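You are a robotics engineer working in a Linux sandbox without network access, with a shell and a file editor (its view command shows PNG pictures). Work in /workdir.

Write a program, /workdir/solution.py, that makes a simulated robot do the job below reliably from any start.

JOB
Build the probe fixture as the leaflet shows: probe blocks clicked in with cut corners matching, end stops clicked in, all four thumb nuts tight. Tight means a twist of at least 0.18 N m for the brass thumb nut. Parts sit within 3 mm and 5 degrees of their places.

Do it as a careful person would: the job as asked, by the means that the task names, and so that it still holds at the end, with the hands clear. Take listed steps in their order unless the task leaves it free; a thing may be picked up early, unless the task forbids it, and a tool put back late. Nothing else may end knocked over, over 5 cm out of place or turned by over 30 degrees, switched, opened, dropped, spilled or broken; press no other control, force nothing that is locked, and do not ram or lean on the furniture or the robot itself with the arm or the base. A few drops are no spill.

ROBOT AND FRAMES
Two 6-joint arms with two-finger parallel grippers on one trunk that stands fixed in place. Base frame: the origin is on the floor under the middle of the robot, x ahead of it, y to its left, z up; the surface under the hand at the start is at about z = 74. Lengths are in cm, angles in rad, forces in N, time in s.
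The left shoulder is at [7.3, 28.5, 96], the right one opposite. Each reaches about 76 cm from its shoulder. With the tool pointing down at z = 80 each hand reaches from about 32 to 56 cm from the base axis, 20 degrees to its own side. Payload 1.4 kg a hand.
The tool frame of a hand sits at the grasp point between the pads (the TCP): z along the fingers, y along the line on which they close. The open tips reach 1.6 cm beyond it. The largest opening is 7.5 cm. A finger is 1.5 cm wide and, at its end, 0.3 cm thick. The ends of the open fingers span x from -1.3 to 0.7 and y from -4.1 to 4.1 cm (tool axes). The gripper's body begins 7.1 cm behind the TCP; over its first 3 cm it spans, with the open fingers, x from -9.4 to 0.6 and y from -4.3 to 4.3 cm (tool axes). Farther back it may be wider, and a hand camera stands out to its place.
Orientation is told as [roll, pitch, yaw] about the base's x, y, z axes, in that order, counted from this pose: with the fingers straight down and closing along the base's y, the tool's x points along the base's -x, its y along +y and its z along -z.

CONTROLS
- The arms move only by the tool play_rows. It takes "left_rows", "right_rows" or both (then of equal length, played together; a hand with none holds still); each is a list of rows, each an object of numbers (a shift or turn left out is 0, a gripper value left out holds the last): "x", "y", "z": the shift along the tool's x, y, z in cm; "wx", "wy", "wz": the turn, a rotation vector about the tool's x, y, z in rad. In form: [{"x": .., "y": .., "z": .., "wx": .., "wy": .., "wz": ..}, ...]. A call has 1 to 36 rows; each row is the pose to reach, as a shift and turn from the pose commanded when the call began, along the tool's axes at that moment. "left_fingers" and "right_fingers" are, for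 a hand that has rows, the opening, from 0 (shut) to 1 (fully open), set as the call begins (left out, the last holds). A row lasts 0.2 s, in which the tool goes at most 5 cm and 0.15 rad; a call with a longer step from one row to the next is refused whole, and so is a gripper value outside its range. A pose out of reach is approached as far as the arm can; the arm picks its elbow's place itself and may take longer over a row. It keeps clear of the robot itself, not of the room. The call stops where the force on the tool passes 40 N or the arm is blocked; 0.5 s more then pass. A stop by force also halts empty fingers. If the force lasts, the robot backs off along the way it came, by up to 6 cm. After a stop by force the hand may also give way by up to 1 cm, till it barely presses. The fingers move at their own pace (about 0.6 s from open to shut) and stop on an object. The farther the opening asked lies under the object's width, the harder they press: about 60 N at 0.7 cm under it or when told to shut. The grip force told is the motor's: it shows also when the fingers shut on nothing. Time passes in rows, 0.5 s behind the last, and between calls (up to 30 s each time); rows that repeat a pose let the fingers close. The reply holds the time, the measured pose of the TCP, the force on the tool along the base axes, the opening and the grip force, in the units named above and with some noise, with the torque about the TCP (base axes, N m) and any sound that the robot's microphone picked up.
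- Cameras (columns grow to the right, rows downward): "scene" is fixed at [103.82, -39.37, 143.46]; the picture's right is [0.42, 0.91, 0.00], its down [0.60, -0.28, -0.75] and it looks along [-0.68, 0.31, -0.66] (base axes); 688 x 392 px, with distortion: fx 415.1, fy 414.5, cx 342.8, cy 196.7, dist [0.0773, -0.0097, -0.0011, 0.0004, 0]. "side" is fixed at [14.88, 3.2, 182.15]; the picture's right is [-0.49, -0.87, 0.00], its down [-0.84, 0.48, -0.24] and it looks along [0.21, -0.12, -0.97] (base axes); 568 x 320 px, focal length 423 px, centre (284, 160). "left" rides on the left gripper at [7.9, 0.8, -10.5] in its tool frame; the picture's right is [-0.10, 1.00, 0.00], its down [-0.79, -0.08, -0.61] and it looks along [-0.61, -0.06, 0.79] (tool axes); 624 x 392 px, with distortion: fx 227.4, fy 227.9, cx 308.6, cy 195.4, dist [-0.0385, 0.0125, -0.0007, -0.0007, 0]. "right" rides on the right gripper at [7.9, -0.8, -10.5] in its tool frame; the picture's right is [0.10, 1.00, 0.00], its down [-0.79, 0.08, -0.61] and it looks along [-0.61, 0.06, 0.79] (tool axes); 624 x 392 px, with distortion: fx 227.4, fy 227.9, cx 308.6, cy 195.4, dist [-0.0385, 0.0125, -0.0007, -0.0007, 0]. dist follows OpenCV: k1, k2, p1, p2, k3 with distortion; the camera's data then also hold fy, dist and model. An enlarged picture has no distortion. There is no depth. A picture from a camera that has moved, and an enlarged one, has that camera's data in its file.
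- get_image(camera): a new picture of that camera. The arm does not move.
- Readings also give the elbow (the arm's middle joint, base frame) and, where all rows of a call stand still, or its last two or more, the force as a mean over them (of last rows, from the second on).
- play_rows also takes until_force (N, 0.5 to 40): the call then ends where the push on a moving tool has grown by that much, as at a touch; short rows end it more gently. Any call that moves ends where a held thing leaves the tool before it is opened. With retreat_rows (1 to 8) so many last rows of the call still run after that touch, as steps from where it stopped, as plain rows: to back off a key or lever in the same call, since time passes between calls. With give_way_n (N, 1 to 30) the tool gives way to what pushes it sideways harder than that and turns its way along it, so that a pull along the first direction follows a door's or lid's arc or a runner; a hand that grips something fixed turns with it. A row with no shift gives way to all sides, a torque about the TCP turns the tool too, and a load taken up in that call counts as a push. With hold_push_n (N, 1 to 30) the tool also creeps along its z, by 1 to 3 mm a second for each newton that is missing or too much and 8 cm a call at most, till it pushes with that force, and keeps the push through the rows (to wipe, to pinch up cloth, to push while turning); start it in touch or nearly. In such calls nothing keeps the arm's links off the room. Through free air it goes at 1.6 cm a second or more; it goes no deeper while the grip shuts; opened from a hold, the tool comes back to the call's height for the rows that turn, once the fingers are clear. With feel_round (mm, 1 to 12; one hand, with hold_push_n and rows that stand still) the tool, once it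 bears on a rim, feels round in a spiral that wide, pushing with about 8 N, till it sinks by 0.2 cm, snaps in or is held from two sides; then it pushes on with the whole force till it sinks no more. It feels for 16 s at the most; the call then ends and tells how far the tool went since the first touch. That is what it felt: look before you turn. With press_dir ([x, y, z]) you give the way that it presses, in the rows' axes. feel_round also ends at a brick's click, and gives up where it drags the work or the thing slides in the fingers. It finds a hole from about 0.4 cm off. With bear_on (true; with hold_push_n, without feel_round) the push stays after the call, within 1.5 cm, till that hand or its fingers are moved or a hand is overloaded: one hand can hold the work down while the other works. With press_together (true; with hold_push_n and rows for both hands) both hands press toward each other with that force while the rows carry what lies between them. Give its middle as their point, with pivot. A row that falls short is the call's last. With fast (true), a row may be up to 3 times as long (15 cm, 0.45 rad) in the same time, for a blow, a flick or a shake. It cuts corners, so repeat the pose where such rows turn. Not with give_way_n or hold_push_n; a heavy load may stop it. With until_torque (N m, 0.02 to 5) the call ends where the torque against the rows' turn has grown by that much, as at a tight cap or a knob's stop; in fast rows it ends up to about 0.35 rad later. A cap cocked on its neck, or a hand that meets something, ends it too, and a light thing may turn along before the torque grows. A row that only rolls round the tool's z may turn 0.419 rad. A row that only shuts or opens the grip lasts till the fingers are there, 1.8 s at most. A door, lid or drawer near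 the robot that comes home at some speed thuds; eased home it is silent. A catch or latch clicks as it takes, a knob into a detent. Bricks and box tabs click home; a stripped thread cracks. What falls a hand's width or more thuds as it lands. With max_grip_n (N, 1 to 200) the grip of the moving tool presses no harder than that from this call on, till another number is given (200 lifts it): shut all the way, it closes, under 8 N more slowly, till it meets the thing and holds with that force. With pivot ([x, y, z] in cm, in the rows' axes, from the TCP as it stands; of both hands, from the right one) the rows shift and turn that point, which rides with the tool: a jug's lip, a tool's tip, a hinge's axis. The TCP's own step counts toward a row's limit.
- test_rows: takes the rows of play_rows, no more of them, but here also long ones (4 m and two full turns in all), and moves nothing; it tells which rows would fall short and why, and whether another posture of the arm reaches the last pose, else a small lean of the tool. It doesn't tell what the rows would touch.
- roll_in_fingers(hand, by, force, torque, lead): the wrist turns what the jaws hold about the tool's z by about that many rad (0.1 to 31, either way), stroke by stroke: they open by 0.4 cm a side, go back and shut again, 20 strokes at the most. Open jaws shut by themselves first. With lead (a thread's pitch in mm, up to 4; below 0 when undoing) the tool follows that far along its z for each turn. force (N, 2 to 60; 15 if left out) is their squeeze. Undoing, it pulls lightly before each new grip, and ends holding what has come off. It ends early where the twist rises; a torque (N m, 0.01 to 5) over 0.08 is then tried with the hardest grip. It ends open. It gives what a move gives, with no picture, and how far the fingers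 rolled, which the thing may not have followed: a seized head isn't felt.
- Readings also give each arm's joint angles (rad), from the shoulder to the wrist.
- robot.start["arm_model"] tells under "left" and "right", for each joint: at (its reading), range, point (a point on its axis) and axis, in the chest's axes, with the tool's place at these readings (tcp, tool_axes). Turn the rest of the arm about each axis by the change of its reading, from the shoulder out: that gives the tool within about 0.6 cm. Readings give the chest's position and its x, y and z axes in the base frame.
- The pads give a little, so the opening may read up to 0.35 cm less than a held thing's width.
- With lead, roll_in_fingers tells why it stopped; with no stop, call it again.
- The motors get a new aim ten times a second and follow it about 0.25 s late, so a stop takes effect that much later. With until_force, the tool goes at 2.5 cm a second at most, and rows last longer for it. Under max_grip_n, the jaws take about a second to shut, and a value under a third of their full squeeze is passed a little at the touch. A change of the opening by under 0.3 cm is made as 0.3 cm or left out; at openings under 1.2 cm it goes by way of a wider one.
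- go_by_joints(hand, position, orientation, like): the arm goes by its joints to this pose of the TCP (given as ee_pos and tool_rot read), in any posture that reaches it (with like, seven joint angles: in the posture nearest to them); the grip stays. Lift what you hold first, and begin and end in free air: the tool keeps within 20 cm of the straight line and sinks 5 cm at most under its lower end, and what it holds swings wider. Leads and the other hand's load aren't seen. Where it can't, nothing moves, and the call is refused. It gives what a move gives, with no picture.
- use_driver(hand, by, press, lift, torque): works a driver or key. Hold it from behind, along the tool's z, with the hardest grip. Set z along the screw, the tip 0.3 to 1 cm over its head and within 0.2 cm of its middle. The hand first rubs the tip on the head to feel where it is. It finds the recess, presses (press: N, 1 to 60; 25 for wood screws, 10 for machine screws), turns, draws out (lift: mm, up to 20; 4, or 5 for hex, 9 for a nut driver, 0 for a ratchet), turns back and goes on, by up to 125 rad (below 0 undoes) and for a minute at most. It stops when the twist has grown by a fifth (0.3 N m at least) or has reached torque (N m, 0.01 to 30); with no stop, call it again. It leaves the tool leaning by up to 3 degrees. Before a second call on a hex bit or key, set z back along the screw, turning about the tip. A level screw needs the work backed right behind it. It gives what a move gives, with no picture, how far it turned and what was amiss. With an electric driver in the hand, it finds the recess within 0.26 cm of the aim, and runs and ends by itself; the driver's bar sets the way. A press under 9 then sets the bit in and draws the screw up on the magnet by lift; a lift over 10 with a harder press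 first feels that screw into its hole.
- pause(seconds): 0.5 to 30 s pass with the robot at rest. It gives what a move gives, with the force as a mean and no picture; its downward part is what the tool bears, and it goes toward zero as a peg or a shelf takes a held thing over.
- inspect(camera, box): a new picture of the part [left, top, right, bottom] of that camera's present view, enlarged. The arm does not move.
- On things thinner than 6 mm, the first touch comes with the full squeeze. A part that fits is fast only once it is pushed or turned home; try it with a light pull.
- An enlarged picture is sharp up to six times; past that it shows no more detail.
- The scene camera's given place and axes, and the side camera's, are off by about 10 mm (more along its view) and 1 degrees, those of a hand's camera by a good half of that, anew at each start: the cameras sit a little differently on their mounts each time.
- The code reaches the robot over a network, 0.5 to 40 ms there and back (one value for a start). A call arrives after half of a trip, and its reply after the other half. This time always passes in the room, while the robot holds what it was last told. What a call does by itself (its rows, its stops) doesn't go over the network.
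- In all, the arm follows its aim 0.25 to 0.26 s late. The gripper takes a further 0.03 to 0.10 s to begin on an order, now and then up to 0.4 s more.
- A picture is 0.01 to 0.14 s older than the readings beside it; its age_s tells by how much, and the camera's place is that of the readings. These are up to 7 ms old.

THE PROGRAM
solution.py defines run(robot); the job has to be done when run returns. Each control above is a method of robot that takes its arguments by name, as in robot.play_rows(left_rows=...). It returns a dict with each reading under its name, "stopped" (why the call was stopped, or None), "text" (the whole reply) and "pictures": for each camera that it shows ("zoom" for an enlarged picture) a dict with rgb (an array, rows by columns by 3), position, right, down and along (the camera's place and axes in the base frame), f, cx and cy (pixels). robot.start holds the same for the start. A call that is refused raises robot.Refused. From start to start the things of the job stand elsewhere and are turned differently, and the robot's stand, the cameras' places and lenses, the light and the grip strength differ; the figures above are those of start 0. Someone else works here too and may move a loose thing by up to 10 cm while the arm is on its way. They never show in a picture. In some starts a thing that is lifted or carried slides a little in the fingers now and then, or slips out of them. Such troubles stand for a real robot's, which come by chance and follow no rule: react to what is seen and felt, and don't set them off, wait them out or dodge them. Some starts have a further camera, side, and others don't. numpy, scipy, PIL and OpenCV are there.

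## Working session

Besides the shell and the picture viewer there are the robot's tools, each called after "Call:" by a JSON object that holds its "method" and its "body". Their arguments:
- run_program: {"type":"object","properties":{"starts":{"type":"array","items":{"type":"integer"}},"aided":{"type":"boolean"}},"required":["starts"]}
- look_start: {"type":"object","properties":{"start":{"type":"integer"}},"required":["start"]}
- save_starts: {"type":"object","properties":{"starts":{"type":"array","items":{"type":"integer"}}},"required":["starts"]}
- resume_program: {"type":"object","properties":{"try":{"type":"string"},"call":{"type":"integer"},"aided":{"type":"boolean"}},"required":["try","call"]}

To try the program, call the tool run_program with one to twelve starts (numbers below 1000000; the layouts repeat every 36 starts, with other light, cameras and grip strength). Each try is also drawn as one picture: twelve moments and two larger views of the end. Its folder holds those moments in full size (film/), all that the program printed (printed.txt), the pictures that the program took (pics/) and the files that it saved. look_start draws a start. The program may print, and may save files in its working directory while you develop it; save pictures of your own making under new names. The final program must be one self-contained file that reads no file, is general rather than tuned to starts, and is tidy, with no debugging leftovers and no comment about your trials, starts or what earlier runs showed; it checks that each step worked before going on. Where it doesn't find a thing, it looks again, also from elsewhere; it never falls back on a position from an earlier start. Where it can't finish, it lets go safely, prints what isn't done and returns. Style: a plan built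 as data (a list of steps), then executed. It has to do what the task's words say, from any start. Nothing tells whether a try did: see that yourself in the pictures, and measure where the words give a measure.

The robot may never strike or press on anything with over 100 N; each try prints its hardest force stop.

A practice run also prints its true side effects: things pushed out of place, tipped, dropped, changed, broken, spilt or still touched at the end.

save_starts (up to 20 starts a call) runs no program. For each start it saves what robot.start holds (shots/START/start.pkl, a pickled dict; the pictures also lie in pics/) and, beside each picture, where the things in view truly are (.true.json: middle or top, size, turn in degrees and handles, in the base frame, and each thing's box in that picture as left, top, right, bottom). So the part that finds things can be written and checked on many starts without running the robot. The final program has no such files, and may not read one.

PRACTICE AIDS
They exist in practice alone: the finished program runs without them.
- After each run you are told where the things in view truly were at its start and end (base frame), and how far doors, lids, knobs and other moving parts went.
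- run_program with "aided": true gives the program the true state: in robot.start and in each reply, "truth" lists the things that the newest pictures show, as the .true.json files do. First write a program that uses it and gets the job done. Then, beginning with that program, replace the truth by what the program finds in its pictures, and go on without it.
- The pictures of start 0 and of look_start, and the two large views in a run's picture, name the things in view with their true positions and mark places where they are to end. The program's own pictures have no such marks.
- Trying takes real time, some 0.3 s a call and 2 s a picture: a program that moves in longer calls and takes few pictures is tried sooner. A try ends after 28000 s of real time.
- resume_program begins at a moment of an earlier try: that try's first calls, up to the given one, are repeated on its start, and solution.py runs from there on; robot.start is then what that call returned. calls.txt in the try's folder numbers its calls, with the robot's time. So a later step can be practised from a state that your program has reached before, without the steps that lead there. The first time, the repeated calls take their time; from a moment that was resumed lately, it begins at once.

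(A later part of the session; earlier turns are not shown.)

```bash
cd /workdir && cat src/g_parts.py | sed -n 1,332p
```

```text
# ---------------------------------------------------------------- the loose parts and how they lie

@dataclass(eq=False)
class Kind:
    """A kind of part.  Its frame has the origin under its middle and z up, as it is to be fitted."""
    name: str
    solids: list
    colours: list           # for each solid: its channel, or None if it doesn't show as a surface
    rounding: float         # radius of the main solid's edges
    lookalikes: list        # turns about the main solid's middle that leave it looking the same
    symmetries: list        # turns about the main solid's middle that give the same part
    closings: tuple         # the tool's yaws, in the part's frame, at which the fingers can take it
    main: int = 1
    bore: float = 0.0       # radius of a hole along z
    count: int = 4
    grip: float = 200.0     # the hardest squeeze for it, N
    weight: float = 0.0     # N, where it matters to the arm
    blur: float = 0.15      # how far a picture may misplace it when it is in the fingers

    @property
    def colour(self):
        return self.colours[self.main]

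    @property
    def middle(self):
        return (self.solids[self.main].min(0) + self.solids[self.main].max(0)) / 2

    @property
    def corners(self):
        return np.concatenate(self.solids)

    def points(self):
        """Its corners and some points of its faces."""
        return np.concatenate([self.corners] + [Hull.of(solid).points[::12] for solid in self.solids])

    @property
    def round(self):
        return len(self.symmetries) > 2

    def copies(self, T):
        """All poses in which the part is just as it is at T."""
        return T @ np.array([about(self.middle, R) for R in self.symmetries])

    def attitudes(self):
        """Orientations, spread over all there are, in which the coloured solids look different."""
        shown = np.concatenate([s for s, c in zip(self.solids, self.colours) if c == self.colour]) - self.middle
        ways = sorted((w for w in itertools.product((0, 1, -1), repeat=3) if any(w)), key=lambda w: np.abs(w).sum())
        probes = unit(np.array(ways) + [0.3, 0.1, 0.2])
        turns, shapes = [], np.zeros((1, len(probes)))
        for way, yaw in itertools.product(ways, np.arange(24) * 15 * DEG):
            R = rot_z(yaw) @ turn_between(np.add(way, [1e-6, 0, 0]), UP)
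            shape = (shown @ R.T @ probes.T).max(0)
            if np.abs(shapes - shape).max(1).min() > 0.12:
                turns.append(R)
                shapes = np.r_[shapes, shape[None]]
        return np.array(turns)


HALF_TURNS = [np.eye(3), rot_z(math.pi), rot_x(math.pi), rot_y(math.pi)]
ALL_ROUND = list(rot_z(np.arange(24) * 15 * DEG))
BLOCKS = [Kind(colour + " probe block", BLOCK, ["black", colour, None], 0.08, HALF_TURNS, HALF_TURNS[:1],
               (0, 90, 180, 270), count=1) for colour in ("green", "blue", "yellow", "red")]
SPRINGS = Kind("spring", SPRING, ["wire"], 0.0, [np.eye(3)], ALL_ROUND + [rot_y(math.pi) @ R for R in ALL_ROUND], (0,), 0,
               grip=20, blur=0.25)
NUTS = Kind("thumb nut", NUT, ["brass", "brass"], 0.12, [np.eye(3), rot_x(math.pi)], ALL_ROUND, (0,), bore=0.42, grip=35)
STOPS = Kind("end stop", STOP, ["orange", "orange"], 0.08, [rot_x(k * math.pi / 2) for k in range(4)], HALF_TURNS[:2], (0, 90))
PLATES = Kind("floating plate", PLATE, [], 0.0, [], HALF_TURNS[:2], (0, 90), count=1, weight=1.5, blur=0.0)
WARM = [BLOCKS[2], NUTS, STOPS]     # kinds whose colours may be taken for one another
LOOKS = [BLOCKS[:1], BLOCKS[1:2], BLOCKS[3:], WARM, [SPRINGS]]
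GROUNDS = ("tray", "base", PLATES.name)
LETTERING = box(1.6, 17, BOARD_TOP, BOARD_TOP, (-7.0, 0))
BOARD_SIDES = [box(0, 23, 0, BOARD_TOP, (x, 0)) for x in (-8, 8)] + [box(16, 0, 0, BOARD_TOP, (0, y)) for y in (-11.5, 11.5)]
DECOYS = {"base": {"orange": BASE, "brass": BASE, "yellow": BASE[1:5],
                   "wire": BASE[1:] + BOARD_SIDES + [LETTERING] + [ring(0.7, BOARD_TOP, at) for at in DOTS]},
          "tray": {"wire": TRAY[1:]}, PLATES.name: {"wire": PLATE}}


@dataclass(eq=False)
class Part(Thing):
    kind: Kind = None
    keyed: bool = False     # whether a block's cut corners have been seen
    sure: bool = False      # whether its pose is known well enough to take it
    failures: int = 0       # how often it has been tried
    refusals: int = 0       # how often it would not go into its socket

    @property
    def middle(self):
        return apply(self.T, self.kind.middle)


def shrunk(solid, by):
    """A box or cylinder with its faces moved inward."""
    middle, half = (solid.min(0) + solid.max(0)) / 2, np.ptp(solid, axis=0) / 2
    return middle + (solid - middle) * (half - by) / half


def covered(pic, T, points, things):
    """Which of the points (in the frame T) the things hide from the picture's camera."""
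    hidden = np.zeros(len(points), bool)
    sight = np.linspace(T[:3, 3], pic.T[:3, 3], 16)
    for thing in things:
        eye, local, line = (apply(inv(thing.T), p) for p in (pic.T[:3, 3], apply(T, points), sight))
        for solid in thing.solids:
            if norm(np.maximum(np.maximum(solid.min(0) - line, line - solid.max(0)), 0)).min() < 3.2:
                hidden |= Hull.of(solid).hides(eye, local)
    return hidden


def decoys(pic, kind, things, grow=0.0):
    """Mask of the known things that might be taken for a part of this kind."""
    mask = np.zeros_like(pic.hidden)
    for thing in sorted(things, key=lambda thing: (thing.name != "base", thing.name != PLATES.name)):
        if thing.name == PLATES.name:
            mask &= 1 - pic.paint(thing.placed()[:1])
        solids = DECOYS[thing.name].get(kind.colour, []) if thing.name in DECOYS else thing.solids * thing.solid
        pic.paint([apply(thing.T, solid) for solid in solids], grow, mask)
    return mask


def part_contours(kind, things=()):
    """A function that gives the visible edges of a part of this kind, in the frame of its middle."""
    solids = [solid - kind.middle for solid in kind.solids]
    shown = [(solid, colour) for solid, colour in zip(solids, kind.colours) if colour]

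    def contours(pic, T):
        eye, found = apply(inv(T), pic.T[:3, 3]), []
        for solid, colour in shown:
            rounding = kind.rounding if solid is solids[kind.main] else 0.0
            rim = outline(pic, T, shrunk(solid, rounding), colour.replace("black", "dark"), 4.0, rounding=rounding,
                          glossy=colour != "wire")
            edges = [rim]
            sharp = Hull.of(solid).edges[(Hull.of(solid).sides @ np.r_[eye, 1] > 0.2 * norm(eye)).all(1)]
            if len(sharp) and colour == kind.colour != "wire":
                edges.append(chain(pic, T, sharp[:, 0], sharp[:, 1], None, 6.0, max_reach=3))
            for edge in edges:
                drop = covered(pic, T, edge.points, things)
                for other, other_colour in shown:
                    if other is not solid:
                        beyond = 6 * unit(edge.points - eye) * (other_colour == colour and edge is rim)
                        drop |= Hull.of(other).hides(eye, edge.points + beyond)
                found.append(edge.only(~drop))
        for z in (-kind.middle[2], kind.corners[:, 2].max() - kind.middle[2]):
            if kind.bore and (eye[2] - z) * np.sign(z) > 0.3 * norm(eye):
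                found.append(outline(pic, T, ring(kind.bore, z - 0.05 * np.sign(z)), "dark", 3.0, max_reach=8))
        return found

    return contours


def agreement(kind, pics, T, things=(), colours=None):
    """For each picture: the area (cm^2) that shows the colours that the part at T would, and the area in view."""
    sums = np.zeros((len(pics), 2))
    for k, pic in enumerate(pics):
        eye = apply(inv(T), pic.T[:3, 3])
        for solid, colour in zip(kind.solids, kind.colours):
            if colour and colour in (colours or [colour]):
                hull = Hull.of(solid)
                area = hull.normals @ unit(eye - kind.middle)
                points, area = hull.points[area > 0], area[area > 0]
                uv = pic.project(apply(T, points))
                seen = pic.inside(uv, 0) & (sample(pic.hidden, uv) == 0) & ~covered(pic, T, points, things)
                for other, other_colour in zip(kind.solids, kind.colours):
                    if other is not solid and other_colour:
                        seen &= ~Hull.of(other).hides(eye, points)
                sums[k] += (area * seen) @ sample(pic.channel(colour), uv), area @ seen
    return sums


def meeting_point(pics, rays, guess):
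    """The point nearest to the cameras' rays (with the guess as a weak prior), and how far they miss it."""
    across = [np.eye(3) - np.outer(ray, ray) for ray in unit(rays)]
    A = sum(across) + np.diag([1e-4, 1e-4, 0.02])
    point = guess + np.linalg.solve(A, sum(P @ (pic.T[:3, 3] - guess) for P, pic in zip(across, pics)))
    return point, max(norm(P @ (pic.T[:3, 3] - point)) for P, pic in zip(across, pics))


def rough_poses(kind, pics, guess, things):
    """Poses (of the middle) for a part near the guess, those first whose outlines cover its colour best."""
    shown = [s - kind.middle for s, c in zip(kind.solids, kind.colours) if c == kind.colour]
    results, maps = [], []
    for pic in pics:
        value = (pic.channel(kind.colour) - 0.5) * (pic.hidden == 0)
        value = np.where(decoys(pic, kind, things) > 0, np.minimum(value, 0), value).astype(np.float32)
        n = len(value) // 3
        small = Picture({"rgb": np.zeros((44, 44, 3), np.uint8), "f": pic.f / 3, "cx": 22, "cy": 22}, pic.T)
        maps.append((cv2.resize(value[:3 * n, :3 * n], (n, n), interpolation=cv2.INTER_AREA), small))
    for R in kind.attitudes:
        placed, rays, score = [guess + solid @ R.T for solid in shown], [], 0.0
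        for pic, (value, small) in zip(pics, maps):
            match = cv2.matchTemplate(value, small.paint(placed).astype(np.float32), cv2.TM_CCORR)
            match = match * (3 / CLOSEUP_SCALE) ** 2
            away = (np.arange(len(match)) - (len(match) - 1) / 2) * 3 / CLOSEUP_SCALE
            _, best, _, (u, v) = cv2.minMaxLoc(match - 0.05 * (away ** 2 + away[:, None] ** 2))
            rays.append(pic.rays(pic.centre + away[[u, v]] * CLOSEUP_SCALE))
            score += best
        point, miss = meeting_point(pics, np.array(rays), guess)
        results.append((score - 2 * max(miss - 0.2, 0), pose(R, point)))
    return [T for _, T in sorted(results, key=lambda result: -result[0])]


def resting_side(T):
    """The axis of the frame T (with its sign) that points most nearly up, and the angle that it leans by."""
    k = np.argmax(np.abs(T[2, :3]))
    return np.eye(3)[k] * np.sign(T[2, k]), math.acos(min(abs(T[2, k]), 1))


def levelled(T, up):
    """The pose T, tipped about its origin till its direction `up` is upright."""
    return pose(turn_between(T[:3, :3] @ up, UP) @ T[:3, :3], T[:3, 3])


def prior_of(T, across, upward, tilt, yaw):
    """Information, in the axes of T, for these deviations in the room's level and upright directions."""
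    R = np.kron(np.eye(2), T[:3, :3])
    return R.T @ np.diag(1 / np.square([across, across, upward, tilt, tilt, yaw])) @ R


def resting_gap(kind, T, things):
    """How far the part at T floats over (above 0) or sinks into (below 0) the table and the things."""
    points = apply(T, kind.points)
    slabs = [Thing("", thing.solids[:1], thing.T) for thing in things if thing.name in GROUNDS]
    return min([points[:, 2].min()] + [slab.distance(points).min() for slab in slabs])


def find_pose(kind, pics, guess, things):
    """The pose of a part near the guess, from close-ups; also how well it matches, and its area score."""
    to_middle, play = shift(*kind.middle), 0.12 * CLOSEUP_SCALE if len(pics) > 1 else 1e-3
    contours = part_contours(kind, [thing for thing in things if thing.name in GROUNDS])

    def judged(T, level, reaches):
        prior = prior_of(T, 0.6, 0.6, 0.002 if level else 0.1, 0.1)
        fit = fit_pose(pics, contours, T, prior, reaches, play=play)
        area, seen = agreement(kind, fit.pics, fit.T @ inv(to_middle), things).sum(0)
        misfit = max(abs(resting_gap(kind, fit.T @ inv(to_middle), things)) - 0.3, 0)
        return area - 0.4 * seen + 6 * fit.matched - 3 * misfit + (0.7 if level else 0), level, fit

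    starts, sides = [], []
    for T in rough_poses(kind, pics, guess, things):
        side, lean = resting_side(T)
        side = tuple(side) if lean < 0.01 else "leaning"
        if sides.count(side) < (3 if side == "leaning" else 1 + (len(sides) < 4)):
            sides.append(side)
            starts.append((T, side != "leaning"))
    results = sorted((judged(T, level, (10, 6, 3)) for T, level in starts), key=lambda result: -result[0])
    results += [judged(fit.T, False, (8, 5, 3)) for _, level, fit in results[:2]]
    results.sort(key=lambda result: -result[0])
    finalists = [next(r for r in results if r[1] == level) for level in (True, False)]
    score, level, fit = max((judged(fit.T @ pose(R), level, (4, 2.5)) for _, level, fit in finalists
                             for R in kind.lookalikes), key=lambda result: result[0])
    T = fit.T @ inv(to_middle)
    area, seen = agreement(kind, fit.pics, T, things, [kind.colour]).sum(0)
    return T, fit, score, area / max(seen, 1e-3)


def identify(kinds, pics, guess, things, least):
    """The part of one of these kinds that close-ups show near the guess, if they show one."""
    kind, (T, fit, score, fill) = max(((kind, find_pose(kind, pics, guess, things)) for kind in kinds), key=lambda r: r[1][2])
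    gap, level = resting_gap(kind, T, things), resting_side(T)[1] < 0.01
    log("identify", kind.name, len(pics), apply(T, kind.middle), "up", T[2, :3], "yaw", round(yaw_of(T) / DEG), f"m {fit.matched:.2f} fill {fill:.2f} score {score:.1f} gap {gap:.2f}")
    pics_out(fit.pics, kind.name, [apply(T, s) for s in kind.solids])
    if fill < 0.45 or fit.matched < least or gap < (-0.55 if level else -0.8) or fit.count < 15:
        return None
    if level and gap < 0.6:
        way = pics[0].T[:3, 3] - guess if len(pics) == 1 else UP
        T = shift(*(-gap * way / way[2])) @ T
    return Part(kind.name, kind.solids, T, kind=kind, sure=len(pics) > 1 and level and fit.matched > 0.6 and abs(gap) < 0.4)


def key_evidence(part, pic, things):
    """How much more of its foot's edges (cm) a close-up shows of a block as it is taken to lie than turned end for end.

    None if the block isn't there.
    """
    body = replace(part.kind, colours=[None, part.kind.colour, None])
    T, _, fill = track(body, pic, part.T, things, prior_of(part.T, 0.4, 0.15, 0.03, 0.05), 0.8)
    if fill < 0.45:
        return None
    grey = cv2.GaussianBlur(np.log(pic.rgb.mean(-1).astype(np.float32) + 8), (0, 0), 0.9)
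    slope = np.dstack([cv2.Sobel(grey, -1, *order) for order in ((1, 0), (0, 1))]) / 8
    sole, top = BLOCK[0][[0, 1, 2, 5, 4, 3]], BLOCK[0][[6, 7, 8, 11, 10, 9]]
    lines, scores = [], []
    for P in (T, T @ pose(rot_z(math.pi))):
        edge, eye = chain(pic, P, np.r_[sole, sole], np.r_[np.roll(sole, 1, 0), top], None, 1.0), apply(inv(P), pic.T[:3, 3])
        edge = edge.only(~(Hull.of(BLOCK[0]).hides(eye, edge.points) | Hull.of(BLOCK[1]).hides(eye, edge.points, 0.08)
                           | covered(pic, P, edge.points, things)))
        uv = pic.project(apply(P, edge.points))
        along = (pic.project(apply(P, edge.points + 0.01 * edge.directions)) - uv) * 100 / CLOSEUP_SCALE
        lines.append((uv, np.c_[along[:, 1], -along[:, 0]]))
    for (uv, across), (rival, _) in zip(lines, lines[::-1]):
        own = (norm(uv[:, None] - rival) > 3).all(1) & (sample(pic.hidden, uv) == 0) if len(uv) else np.zeros(0, bool)
        if not own.any():
            return 0.0
        normal = unit(across[own])[:, None]
        step = np.abs((sample(slope, uv[own, None] + normal * np.arange(-5, 6)[:, None]) * normal).sum(-1))
        sharpness = np.clip((step[:, 3:8].max(1) - step[:, [0, 1, -2, -1]].mean(1)) / 0.05, -0.3, 1)
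        scores.append((sharpness - 0.35) @ norm(across[own]) / CLOSEUP_SCALE)
    pics_out([pic], f"key {scores[0] - scores[1]:.2f}", [apply(T, BLOCK[0])])
    return scores[0] - scores[1]


def track(kind, pic, T, things, prior, reach):
    """Refits a part's pose in one close-up, within `reach` of T.  Also tells how much of it shows its colour."""
    to_middle = shift(*kind.middle)
    value = ((pic.channel(kind.colour) - 0.5) * (pic.hidden == 0)).astype(np.float32)
    mask = pic.paint([apply(T, s) for s, colour in zip(kind.solids, kind.colours) if colour == kind.colour])
    n = int(reach * CLOSEUP_SCALE)
    match = cv2.matchTemplate(np.pad(value, n), mask.astype(np.float32), cv2.TM_CCORR) / CLOSEUP_SCALE ** 2
    away = np.arange(-n, n + 1) / CLOSEUP_SCALE
    u, v = cv2.minMaxLoc(match - 0.3 * (away ** 2 + away[:, None] ** 2))[3]
    start = shift(*pic.T[:3, :2] @ away[[u, v]]) @ T @ to_middle
    fit = fit_pose([pic], part_contours(kind, things), start, prior, (7, 5, 3, 2.5, 2.5), centre=T @ to_middle)
    T = fit.T @ inv(to_middle)
    area, seen = agreement(kind, [pic], T, things, [kind.colour])[0]
    return T, fit, area / max(seen, 0.3)


def displacement(before, after, solids):
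    """How far (cm) the solids' edges have shifted from one close-up to another that is cut out alike."""
    def edges(pic):
        grey = np.log(pic.channel("rgb") + 20)
        return np.sqrt(norm(np.concatenate([cv2.Sobel(grey, -1, *order) for order in ((1, 0), (0, 1))], -1)))

    n = int(0.7 * CLOSEUP_SCALE)
    mask = before.paint(solids, 3) & (1 - cv2.dilate(before.hidden, disc(3)))
    match = cv2.matchTemplate(edges(after), edges(before)[n:-n, n:-n], cv2.TM_CCOEFF_NORMED, mask=mask[n:-n, n:-n])
    _, likeness, _, place = cv2.minMaxLoc(np.nan_to_num(match))
    log("displacement", np.subtract(place, n), round(likeness, 2))
    return norm(np.subtract(place, n)) / CLOSEUP_SCALE if likeness > 0.4 else np.inf
```

```bash
cd /workdir && cat src/f_board.py | sed -n 1,171p; grep -n "def fit_pose" -A62 src/c_vision.py; cat src/b_shapes.py
```

```text
# ---------------------------------------------------------------- finding the board, calibrating the arms

def top_view(pic, channel, z, xs, ys):
    """A picture's channel laid onto a level grid, and where on the grid the picture shows anything."""
    grid = np.stack(np.meshgrid(xs, ys, [z], indexing="ij"), -1)[:, :, 0]
    uv = pic.project(grid)
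    seen = pic.inside(uv) & (pic.depth(grid) > 4) & (sample(pic.hidden, uv) == 0)
    return sample(pic.channel(channel), uv), seen


def spot(pics, channel, z, pattern, middle, span, yaws=(0.0,)):
    """The pose near a middle at which a pattern of weighted rectangles best matches the pictures' top views."""
    cell, rim = 0.4, 60
    xs, ys = (m + cell * np.arange(-int(s / cell) - rim, int(s / cell) + rim + 1) for m, s in zip(middle, span))
    total = np.zeros((len(xs), len(ys)), np.float32)
    for pic in pics:
        value, seen = top_view(pic, channel, z, xs, ys)
        if seen.sum() > 200:
            total += np.clip(value - np.median(value[seen]), -0.6, 1.2) * seen
    grid = np.stack(np.meshgrid(*[cell * np.arange(-rim, rim + 1)] * 2, [0], indexing="ij"), -1)[:, :, 0]
    results = []
    for yaw in yaws:
        local, kernel = grid @ rot_z(yaw), np.zeros(grid.shape[:2], np.float32)
        for size_x, size_y, x, weight in pattern:
            inside = np.clip(([size_x / 2, size_y / 2] - np.abs(local[..., :2] - [x, 0])) / cell + 0.5, 0, 1).prod(-1)
            kernel += (weight - kernel) * inside
        _, score, _, (j, i) = cv2.minMaxLoc(cv2.matchTemplate(total, kernel, cv2.TM_CCORR))
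        results.append((score, pose(rot_z(yaw), (xs[i + rim], ys[j + rim], 0))))
    return max(results, key=lambda result: result[0])[1]


SMALL_TURNS = np.arange(-15, 16, 3) * DEG
BOARD_PATTERN = [(21, 28, 0, -1), (16, 23, 0, 1)]
TRAY_PATTERN = [(26, 26, 0, -1), (22.6, 22.6, 0, 1), (16, 16, 0, 0.2)]
PLATE_PATTERN = [(18, 25, 0, 0.5), (14.6, 21.4, 0, -0.7), (2.6, 7.8, -3.3, 0), (2.6, 7.8, 3.3, 0), (1.6, 7, 0, 4)]


BASE_MARKS = ([(BOARD, "board", {})] + [(solid, "dark", dict(max_reach=8, least=0.4)) for solid in BASE[1:5]]
              + [(ring(0.66, BOARD_TOP + 0.04, at), "light", dict(step=2.5, max_reach=3, least=0.1)) for at in DOTS])
TRAY_MARKS = [(TRAY[0], "dark", dict(least=0.25))]
PLATE_MARKS = ([(PLATE[0][4:], "light", dict(least=0.08)), (PLATE[1], "dark", dict(least=0.4))]
               + [(box(2.6, 7.8, PLATE_TOP, PLATE_TOP, (x, 0)), "dark", dict(least=0.15)) for x in (-3.3, 3.3)]
               + [(ring(0.46, PLATE_TOP, at), "dark", dict(step=2.5, max_reach=5, least=0.15)) for at in POSTS])


def visible_marks(pic, marked, things, grow):
    """Contours of some things' marks (in the board's frame), without the bits that any of the things hide."""
    contours = []
    for owner in marked:
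        for solid, channel, options in owner.marks:
            contour = outline(pic, np.eye(4), apply(owner.T, solid), channel, **options)
            contours.append((owner, contour.only(pic.inside(pic.project(contour.points), -40) & (pic.depth(contour.points) > 3))))
    points = np.concatenate([contour.points for _, contour in contours])
    owners = np.concatenate([np.full(len(contour.points), id(owner)) for owner, contour in contours])
    hidden = np.zeros(len(points), bool)
    for thing in (thing for thing in things if thing.solid):
        eye, local = apply(inv(thing.T), pic.T[:3, 3]), apply(inv(thing.T), points)
        for solid, placed in zip(thing.solids, thing.placed()):
            hull = Hull.of(solid)
            ask = (points[:, 2] < placed[:, 2].max() - 0.1) & ~hidden
            ask &= (owners != id(thing)) | ((local @ hull.planes[:, :3].T + hull.planes[:, 3]).max(1) > grow + 0.05)
            hidden[ask] = hull.hides(eye, local[ask], grow)
    ends = np.cumsum([len(contour.points) for _, contour in contours])
    return [contour.only(~part) for (_, contour), part in zip(contours, np.split(hidden, ends))]


def fit_marks(pics, marked, things, prior, blur, start=np.eye(4)):
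    """The motion, by about `blur` cm, that puts some things' marks where the pictures show them."""
    contours = {id(pic.rgb): visible_marks(pic, marked, things, min(blur + 0.1, 0.45)) for pic in pics}
    scale = np.mean([0.85 * pic.f / max(pic.T[2, 3] - marked[0].T[2, 3], 9.0) for pic in pics])
    widest = np.clip((3 * min(blur, 0.7) + 0.25) * scale, 5, 40)
    return fit_pose(pics, lambda pic, T: contours[id(pic.rgb)], start, prior, [*np.geomspace(widest, 2.5, 5), 2, 2],
                    centre=np.eye(4))


def locate(arm, pic, marked, things):
    """Corrects the pose of the arm's latest picture by the marks that it shows.  False if it shows too few."""
    for widening, least in ((1, 50), (5, 110)):
        doubt = arm.model.doubt(arm.q) * widening ** 2
        blur = math.sqrt(np.trace(doubt[:3, :3]) + 100 * np.trace(doubt[3:, 3:]))
        starts = [np.eye(4)] + [shift(z=z) @ spot([pic], "board", BOARD_TOP + z, BOARD_PATTERN, (0, 0), (8, 8), SMALL_TURNS)
                                for z in (-3, 0, 3) if blur > 0.8]
        fit = max((fit_marks([pic], marked, things, np.linalg.inv(9 * doubt), blur, start) for start in starts),
                  key=lambda fit: fit.count)
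        log("marks", arm.name, round(blur, 2), round(fit.matched, 2), fit.count, (six(fit.T) * [10, 10, 10, 57, 57, 57]).round(1))
        if fit.matched > (0.78 if blur > 0.45 else 0.6) and fit.count >= least:
            pic.T = inv(fit.T) @ pic.T
            arm.model.add_sight(arm.q, pic.T, fit.information)
            return True
        if blur > 0.45:
            break
    return False


def refit(thing, pics, things, prior, blur):
    """The pose of a thing with marks as pictures show it, given a prior's information in its own axes; and the fit."""
    back = np.linalg.inv(twists(thing.T))
    fit = fit_marks(pics, [thing], things, back.T @ prior @ back, blur)
    log("refit", thing.name, round(fit.matched, 2), fit.count, six(fit.T @ thing.T) * [1, 1, 1, 57, 57, 57])
    return fit.T @ thing.T, fit


def find_leaflet(pics):
    """The pose at which the pictures best show the leaflet's lower and side edges as the rim of white paper."""
    wide, high = np.ptp(LEAFLET, axis=0)[1:]
    t = np.linspace(0.03, 0.97, 12)
    rim = np.concatenate([np.c_[0 * t - 0.3, y + 0 * t, z * t] for y, z in (((t - 0.5) * wide, 0), (wide / 2, high), (-wide / 2, high))])
    inward = np.repeat([[0, 0, 1], [0, -1, 0], [0, 1, 0]], len(t), 0)
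    best, steps = np.array([15.0, 0.0, 0.0]), np.array([0.8, 1.0, 2 * DEG])
    for n, gap in ((8, 0.9), (3, 0.4)):
        grid = best + steps * np.array(list(itertools.product(range(-n, n + 1), repeat=3)))
        T = pose(rot_z(grid[:, 2]) @ rot_y(LEAFLET_LEAN), grid * [1, 1, 0])
        inner, outer, score = apply(T, rim + gap * inward), apply(T, rim - gap * inward), 0
        for pic in pics:
            a, b = pic.project(inner), pic.project(outer)
            seen = pic.inside(a) & pic.inside(b) & (pic.depth(inner) > 4) & (sample(pic.hidden, a) + sample(pic.hidden, b) == 0)
            paper, beyond = sample(pic.channel("rgb"), a), sample(pic.channel("rgb"), b)
            white = ramp(paper.min(-1) / np.percentile(pic.rgb[::8, ::8].min(-1), 97), 0.45, 0.7)
            score = score + (seen * (white * ramp((paper - beyond).max(-1), 3, 25) - 0.25)).sum(1)
        best, steps = grid[score.argmax()], steps / 3
    return T[score.argmax()]


def sight_fingers(arm):
    """Fits the fingers' ends in a new picture, which tells the arm how its camera is mounted."""
    rims = [((FINGER_RIM + [0, arm.width / 2, 0]) * [1, side, 1])[::-side] for side in (-1, 1)]

    def contours(pic, T):
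        return [chain(pic, T, rim[:-1], rim[1:], "dark", 3.0, least=0.25) for rim in rims]

    pic = arm.look(apply(arm.tool, np.concatenate(rims)), 12 if arm.model.fingers else 25)
    pic.T, pic.hidden = np.eye(4), 0 * pic.hidden
    spread = [0.6, 0.6, 0.9, DEG, DEG, DEG]
    widest = pic.f * (0.012 if arm.model.fingers else 0.075)
    fit = fit_pose([pic], contours, inv(arm.model.eye), spread, [*np.geomspace(widest, 2.5, 6), 2, 2])
    log("fingers", arm.name, arm.width, round(fit.matched, 2), fit.count, (six(arm.model.eye @ fit.T) * [10, 10, 10, 57, 57, 57]).round(1))
    if fit.matched > 0.5 and fit.count > 30:
        arm.model.add_fingers(fit)
        return True
    return False


def calibrate(arm, things, rng, count):
    """Looks at the board from postures that tell the most about the arm, till it has so many sights."""
    model, pics, misses = arm.model, [], 0
    typical = np.diag(np.square([0.1, 0.1, 0.1, 0.25 * DEG, 0.25 * DEG, 0.15 * DEG]))
    for _ in range(4 * count):
        if len(model.sights) >= count:
            return pics
        if misses >= 3:
            model.sights, pics, misses = [], [], 0
            model.learn()
        early = len(model.sights) < 2
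        tools, q = viewpoints(arm, things, BOARD_TOP * UP, 28 if early else 21, 38, rng, 6.0 if early else 3.0,
                              steepness=(0.8 if early else 0.55, 1))
        corners = apply(inv(tools @ model.eye), BOARD)
        slopes = corners[..., :2] / np.maximum(corners[..., 2:], 1.0)
        shown = ((np.abs(slopes[..., 0]) < 1.3) & (slopes[..., 1] > -0.82) & (slopes[..., 1] < 0.1)).mean(-1)
        J = model.camera_slopes(q)[1]
        gain = np.linalg.slogdet(J @ model.covariance @ np.swapaxes(J, 1, 2) + typical)[1] - np.linalg.slogdet(typical)[1]
        worth = (1 if early else gain) / (2 + np.abs(q - arm.q).max(-1)) * shown ** 2
        try:
            arm.follow(route(arm, things, tools[np.argmax(worth)], arm.width))
        except Trouble:
            continue
        pic = arm.look(BOARD if len(model.sights) > 3 else None, 10)
        found = locate(arm, pic, [thing for thing in things if thing.name == "base"], things)
        pics, misses = (pics + [pic], 0) if found else (pics, misses + 1)
    raise Trouble("the board could not be seen well enough")
240:def fit_pose(pics, contours, T, spread, reaches, hidden=None, centre=None, play=1e-3):
241-    """Moves the pose T till the model's contours lie on the pictures' edges.
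242-
243-    spread holds the prior's deviations about `centre` (T if left out) in the model's axes, or its
244-    information matrix; reaches the search distances in pixels, one a round.  Each picture may
245-    shift by about `play` pixels.
246-    """
247-    centre = T if centre is None else centre
248-    prior = np.eye(6 + 2 * len(pics)) / play ** 2
249-    prior[:6, :6] = np.diag(1 / np.square(spread)) if np.ndim(spread) == 1 else spread
250-    hidden = hidden or [pic.hidden for pic in pics]
251-    shifts = np.zeros((len(pics), 2))
252-    for reach in reaches:
253-        edges, seen = [], 0
254-        for k, (pic, mask) in enumerate(zip(pics, hidden)):
255-            found_here = [(np.zeros((0, 3)), np.zeros((0, 2)), np.zeros((0, 2)))]
256-            for contour in contours(pic, T):
257-                if reach <= contour.max_reach and len(contour.points):
258-                    points, normal, edge, visible, found = find_edges(pic.moved(shifts[k]), T, contour, reach, mask)
259-                    found_here.append((points[found], normal[found], edge[found]))
260-                    seen += visible.sum() if contour.channel else found.sum()
261-            edges.append([np.concatenate(column) for column in zip(*found_here)])
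262-        if sum(len(e[0]) for e in edges) < 8:
263-            return Fit(T, np.zeros((6, 6)), 0.0, 0, pics)
264-        for scale in (reach / 2, reach / 4, reach / 5):
265-            rows, errors = [], []
266-            for k, (pic, (points, normal, edge)) in enumerate(zip(pics, edges)):
267-                M = inv(pic.T) @ T
268-                c = apply(M, points)
269-                xy = c[:, :2] / c[:, 2:]
270-                errors.append(((xy * pic.f + pic.centre + shifts[k] - edge) * normal).sum(1))
271-                slope = (np.c_[normal, -(normal * xy).sum(1)] * pic.f / c[:, 2:]) @ M[:3, :3]
272-                rows.append(np.c_[slope, np.cross(points, slope), np.kron(np.eye(len(pics))[k], normal)])
273-            J, error, scale = np.concatenate(rows), np.concatenate(errors), max(scale, 0.6)
274-            weight = 1 / (1 + (error / scale) ** 2) ** 2 / (1.5 * scale) ** 2
275-            information = (J.T * weight) @ J
276-            state = np.r_[six(inv(centre) @ T), shifts.ravel()]
277-            step = np.linalg.solve(information + prior, -J.T @ (weight * error) - prior @ state)
278-            T, shifts = T @ motion(step[:6]), shifts + step[6:].reshape(-1, 2)
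279-    count = int((np.abs(error + J @ step) < 1.3).sum())
280-    return Fit(T, information[:6, :6], count / max(seen, 1), count, [pic.moved(s) for pic, s in zip(pics, shifts)])


# ---------------------------------------------------------------- shapes of the kit and the gripper

TABLE_HEIGHT = 74.0
BOARD_TOP, SOCKET_TOP, POST_TOP = 1.8, 2.65, 5.9
BOARD = box(16.0, 23.0, BOARD_TOP - 0.6, BOARD_TOP)
DOTS = [(-3.3, -4.9), (-3.3, 4.9), (3.3, -4.9), (3.3, 4.9)]
SOCKETS = [(-3.3, -1.95), (-3.3, 1.95), (3.3, -1.95), (3.3, 1.95)]
POSTS = [(5.8, 9.2), (5.8, -9.2), (-5.8, 9.2), (-5.8, -9.2)]
BASE = ([box(16.0, 23.0, 0, BOARD_TOP)] + [keyed(2.55, 3.35, 0.62, BOARD_TOP, SOCKET_TOP, at) for at in SOCKETS]
        + [cylinder(0.4, BOARD_TOP, POST_TOP, at) for at in POSTS])

TRAY_TOP = 0.7
TRAY_COLUMNS = (-8.25, -2.75, 2.75, 8.25)
TRAY = ([box(22.6, 22.6, 0, TRAY_TOP)] + [box(2.9, 3.7, TRAY_TOP, 1.4, (8.25, y)) for y in TRAY_COLUMNS]
        + [box(2.4, 1.6, TRAY_TOP, 1.4, (2.5, y)) for y in TRAY_COLUMNS]
        + [cylinder(0.33, TRAY_TOP, 1.5, (x, y)) for x in (-8.25, -3.0) for y in TRAY_COLUMNS])

LEAFLET_LEAN = 30 * DEG
LEAFLET = box(1.0, 42.6, 0, 30.3, (0.2, 0))

PLATE_TOP = 0.6
POCKETS = [(3.3, 5.25), (3.3, -5.25), (-3.3, 5.25), (-3.3, -5.25)]
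PLATE = ([box(14.6, 21.4, 0, PLATE_TOP), box(1.35, 6.9, PLATE_TOP, 2.6)]
         + [box(2.06, 1.38, PLATE_TOP, 1.3, at) for at in POCKETS])

BLOCK = [keyed(2.04, 2.86, 0.48, 0, 0.75), box(2.6, 3.4, 0.75, 1.9), box(1.8, 3.1, 1.9, 3.0)]
SPRING = [cylinder(0.7, 0, 2.6)]
NUT = [cylinder(0.8, 0, 0.95), cylinder(1.28, 0.95, 2.0)]
STOP = [box(1.6, 0.9, 0, 0.7), box(2.1, 1.3, 0.7, 2.0)]

# A finger's sections from its end back: z, rear x, front x, thickness.
FINGER = np.array([[1.6, -0.8, 0.7, 0.28], [-1.0, -3.5, 0.65, 0.79], [-4.2, -7.5, 0.65, 2.15],
                   [-4.7, -9.55, 0.65, 2.25], [-7.1, -9.55, 0.65, 2.25]])
# The rim of a finger's end as its own camera sees it, from the outer face round to the rear edge.
FINGER_RIM = np.array([[0.62, 1.1, -1.7], [0.62, 0.79, -1.0], [0.68, 0.28, 1.6], [0.7, 0.0, 1.6],
                       [-0.58, 0.0, 1.6], [-1.6, 0.0, 0.5]])


def finger_solid(width, side, sections):
    return np.array([[x, side * (width / 2 + t), z] for z, rear, front, thick in sections
                     for x in (rear, front) for t in (0, thick)])


def gripper_solids(width):
    """Convex pieces of the gripper in the tool's frame."""
    fingers = [finger_solid(width, side, FINGER[i:i + 2]) for side in (-1, 1) for i in range(len(FINGER) - 1)]
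    return fingers + [box(10.4, max(8.8, width + 4.6), -9.0, -5.9, (-4.4, 0))]


@functools.lru_cache(maxsize=64)
def gripper_points(width):
    """Balls (places and radii, in the tool's frame) that stand for the gripper, its camera and the wrist."""
    balls = []
    for z in (1.6, 1.3, 1.0, 0.65, 0.3, -0.1, -0.6, -1.2, -1.9, -2.7, -3.7, -4.8, -6.0):
        rear, front, thick = (np.interp(-z, -FINGER[:, 0], column) for column in FINGER[:, 1:].T)
        radius = 0.0 if z > 0.5 else thick / 2
        xs = np.linspace(rear + radius, front - radius, int((front - rear) / max(0.35, 0.8 * thick)) + 2)
        balls += [(x, side * (width / 2 + t), z, radius) for x in xs for side in (-1, 1)
                  for t in {radius, thick - radius}]
    balls += [(x, y, -7.4, 1.5) for x in np.linspace(-8.4, -0.5, 5) for y in np.linspace(-3.4, 3.4, 5)]
    balls += [(-4.4, 0, z, radius) for z, radius in ((-11, 3.4), (-14, 3.6), (-17, 4.2), (-20.5, 4.4), (-24, 4.4))]
    balls += [(8.7, y, -11.4, 1.9) for y in (-0.8, 0.8)] + [(x, 0, -12.8, 1.9) for x in (0.5, 3.0, 5.5)]
    balls = np.array(balls)
    return balls[:, :3], balls[:, 3] + 0.05 * np.maximum(0.5 - balls[:, 2], 0)
```

```bash
cd /workdir && cat exp/dev.py exp/dev2.py exp/att.py exp/full.py exp/r1.py exp/res.py; cat build.sh; ls runs | tail -30; df -h . | tail -1
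```

```text
import pickle, time, os, sys, traceback
np.set_printoptions(precision=2, suppress=True, linewidth=200)
_LOG = open('log.txt', 'a', buffering=1)
class Rec:
    """records calls for offline replay"""
    def __init__(s, robot):
        s._r = robot; s.start = robot.start; s.Refused = robot.Refused; s.n = 0; s.t = robot.start.get('t', 0)
        s._f = open('rec.pkl', 'wb'); s._dump(('start', {}, robot.start)); s.npic = 0
    def _dump(s, item):
        name, kw, r = item
        if isinstance(r, dict):
            r = dict(r); r['pictures'] = {k: {**v, 'rgb': cv2.imencode('.png', v['rgb'])[1]} for k, v in (r.get('pictures') or {}).items()}
        pickle.dump((name, kw, r), s._f); s._f.flush()
    def __getattr__(s, name):
        def call(**kw):
            s.n += 1
            try: r = getattr(s._r, name)(**kw)
            except s.Refused as e:
                s._dump((name, kw, str(e))); raise
            s._dump((name, kw, r)); s.t = r.get('t', s.t)
            return r
        return call
_ROBOT = [None]
def log(*a):
    r = _ROBOT[0]
    print(f'[{r.n} {r.t:.0f}s]' if r else '', *a, file=_LOG)
def dev(robot):
    _ROBOT[0] = robot if 'npic' in vars(robot) else Rec(robot)
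    return _ROBOT[0]
def keep(name, obj):
    pickle.dump(obj, open(name + '.pkl', 'wb'))
def packpic(p, **kw):
    return dict(rgb=p.rgb, f=p.f, cx=p.centre[0] + .5, cy=p.centre[1] + .5, T=p.T, **kw)
def _kinds(): return BLOCKS + [SPRINGS, NUTS, STOPS]
def snap(state, tag):
    class P(pickle.Pickler):
        def persistent_id(s, o):
            if isinstance(o, Rec): return 'robot'
            if isinstance(o, Kind): return 'kind:' + o.name
            if isinstance(o, type) and globals().get(o.__name__) is o: return 'class:' + o.__name__
    P(open(f'snap_{tag}.pkl', 'wb')).dump(state)
    log('SNAP', tag, 'call', _ROBOT[0].n)
def restore(robot, path):
    class U(pickle.Unpickler):
        def persistent_load(s, p):
            if p == 'robot': return robot
            return next(k for k in _kinds() if k.name == p[5:]) if p.startswith('kind:') else globals()[p[6:]]
    return U(open('/workdir/runs/' + path, 'rb')).load()

def _kinds(): return BLOCKS + [SPRINGS, NUTS, STOPS, PLATES]
_NP = [0]
import resource
def pics_out(pics, tag, solids=()):
    if not _ROBOT[0]: return
    for pic in pics:
        im = pic.rgb.copy()
        for so in solids:
            so = so[pic.depth(so) > 1]
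            if len(so) > 2: cv2.polylines(im, [cv2.convexHull((np.clip(pic.project(so), -3000, 3000) * 16).astype(np.int32))], True, (255, 0, 255), 1, cv2.LINE_AA, 4)
        t = f'{_ROBOT[0].n} {tag}'
        cv2.putText(im, t, (4, 16), 0, .45, (0, 0, 0), 3); cv2.putText(im, t, (4, 16), 0, .45, (255, 255, 0), 1)
        _NP[0] += 1; cv2.imwrite(f'v{_ROBOT[0].n:04d}_{_NP[0]:04d}.jpg', im[..., ::-1])
def checkpoint(cell, k):
    snap(cell, str(k))
    log('CPU', round(time.process_time()), 'wall', round(time.time() - _T0), 'MB', resource.getrusage(0).ru_maxrss // 1024)
    if k >= STOP_AT: raise SystemExit0()
class SystemExit0(Exception): pass
_T0 = time.time()
STOP_AT = 99
ATTEMPTS = 7

_run0 = run
def run(robot):
    robot = dev(robot)
    try: _run0(robot)
    except SystemExit0: pass
    except Exception: print(traceback.format_exc()[-1200:]); log(traceback.format_exc())

SNAP='037_start84/snap_2.pkl'
FROM=2
STOP_AT=4
ATTEMPTS=1

def run(robot):
    robot = dev(robot)
    try:
        cell = restore(robot, SNAP)
        if 'prepare' in globals(): prepare(cell)
        for k in range(FROM, len(PLAN)):
            trouble = carry_out(cell, PLAN[k])
            if trouble: print('gave up', PLAN[k].task, trouble); break
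            log('DONE', PLAN[k].task); checkpoint(cell, k + 1)
        withdraw(cell)
    except SystemExit0: pass
    except Exception: print(traceback.format_exc()[-1200:]); log(traceback.format_exc())
#!/bin/bash
# build.sh [experiment files...]
cd /workdir; cat src/[a-z]_*.py "$@" > solution.py; python3 -m py_compile solution.py
037_start88
037_start93
037_start97
038_start84
039_start84
040_start84
041_start109
041_start110
041_start113
041_start114
041_start116
041_start118
041_start119
041_start120
041_start121
041_start122
041_start130
041_start140
042_start144
042_start157
042_start159
042_start161
042_start162
042_start163
042_start164
042_start167
042_start168
042_start170
042_start171
042_start172
/dev/vda        252G   24G   58G  30% /
```

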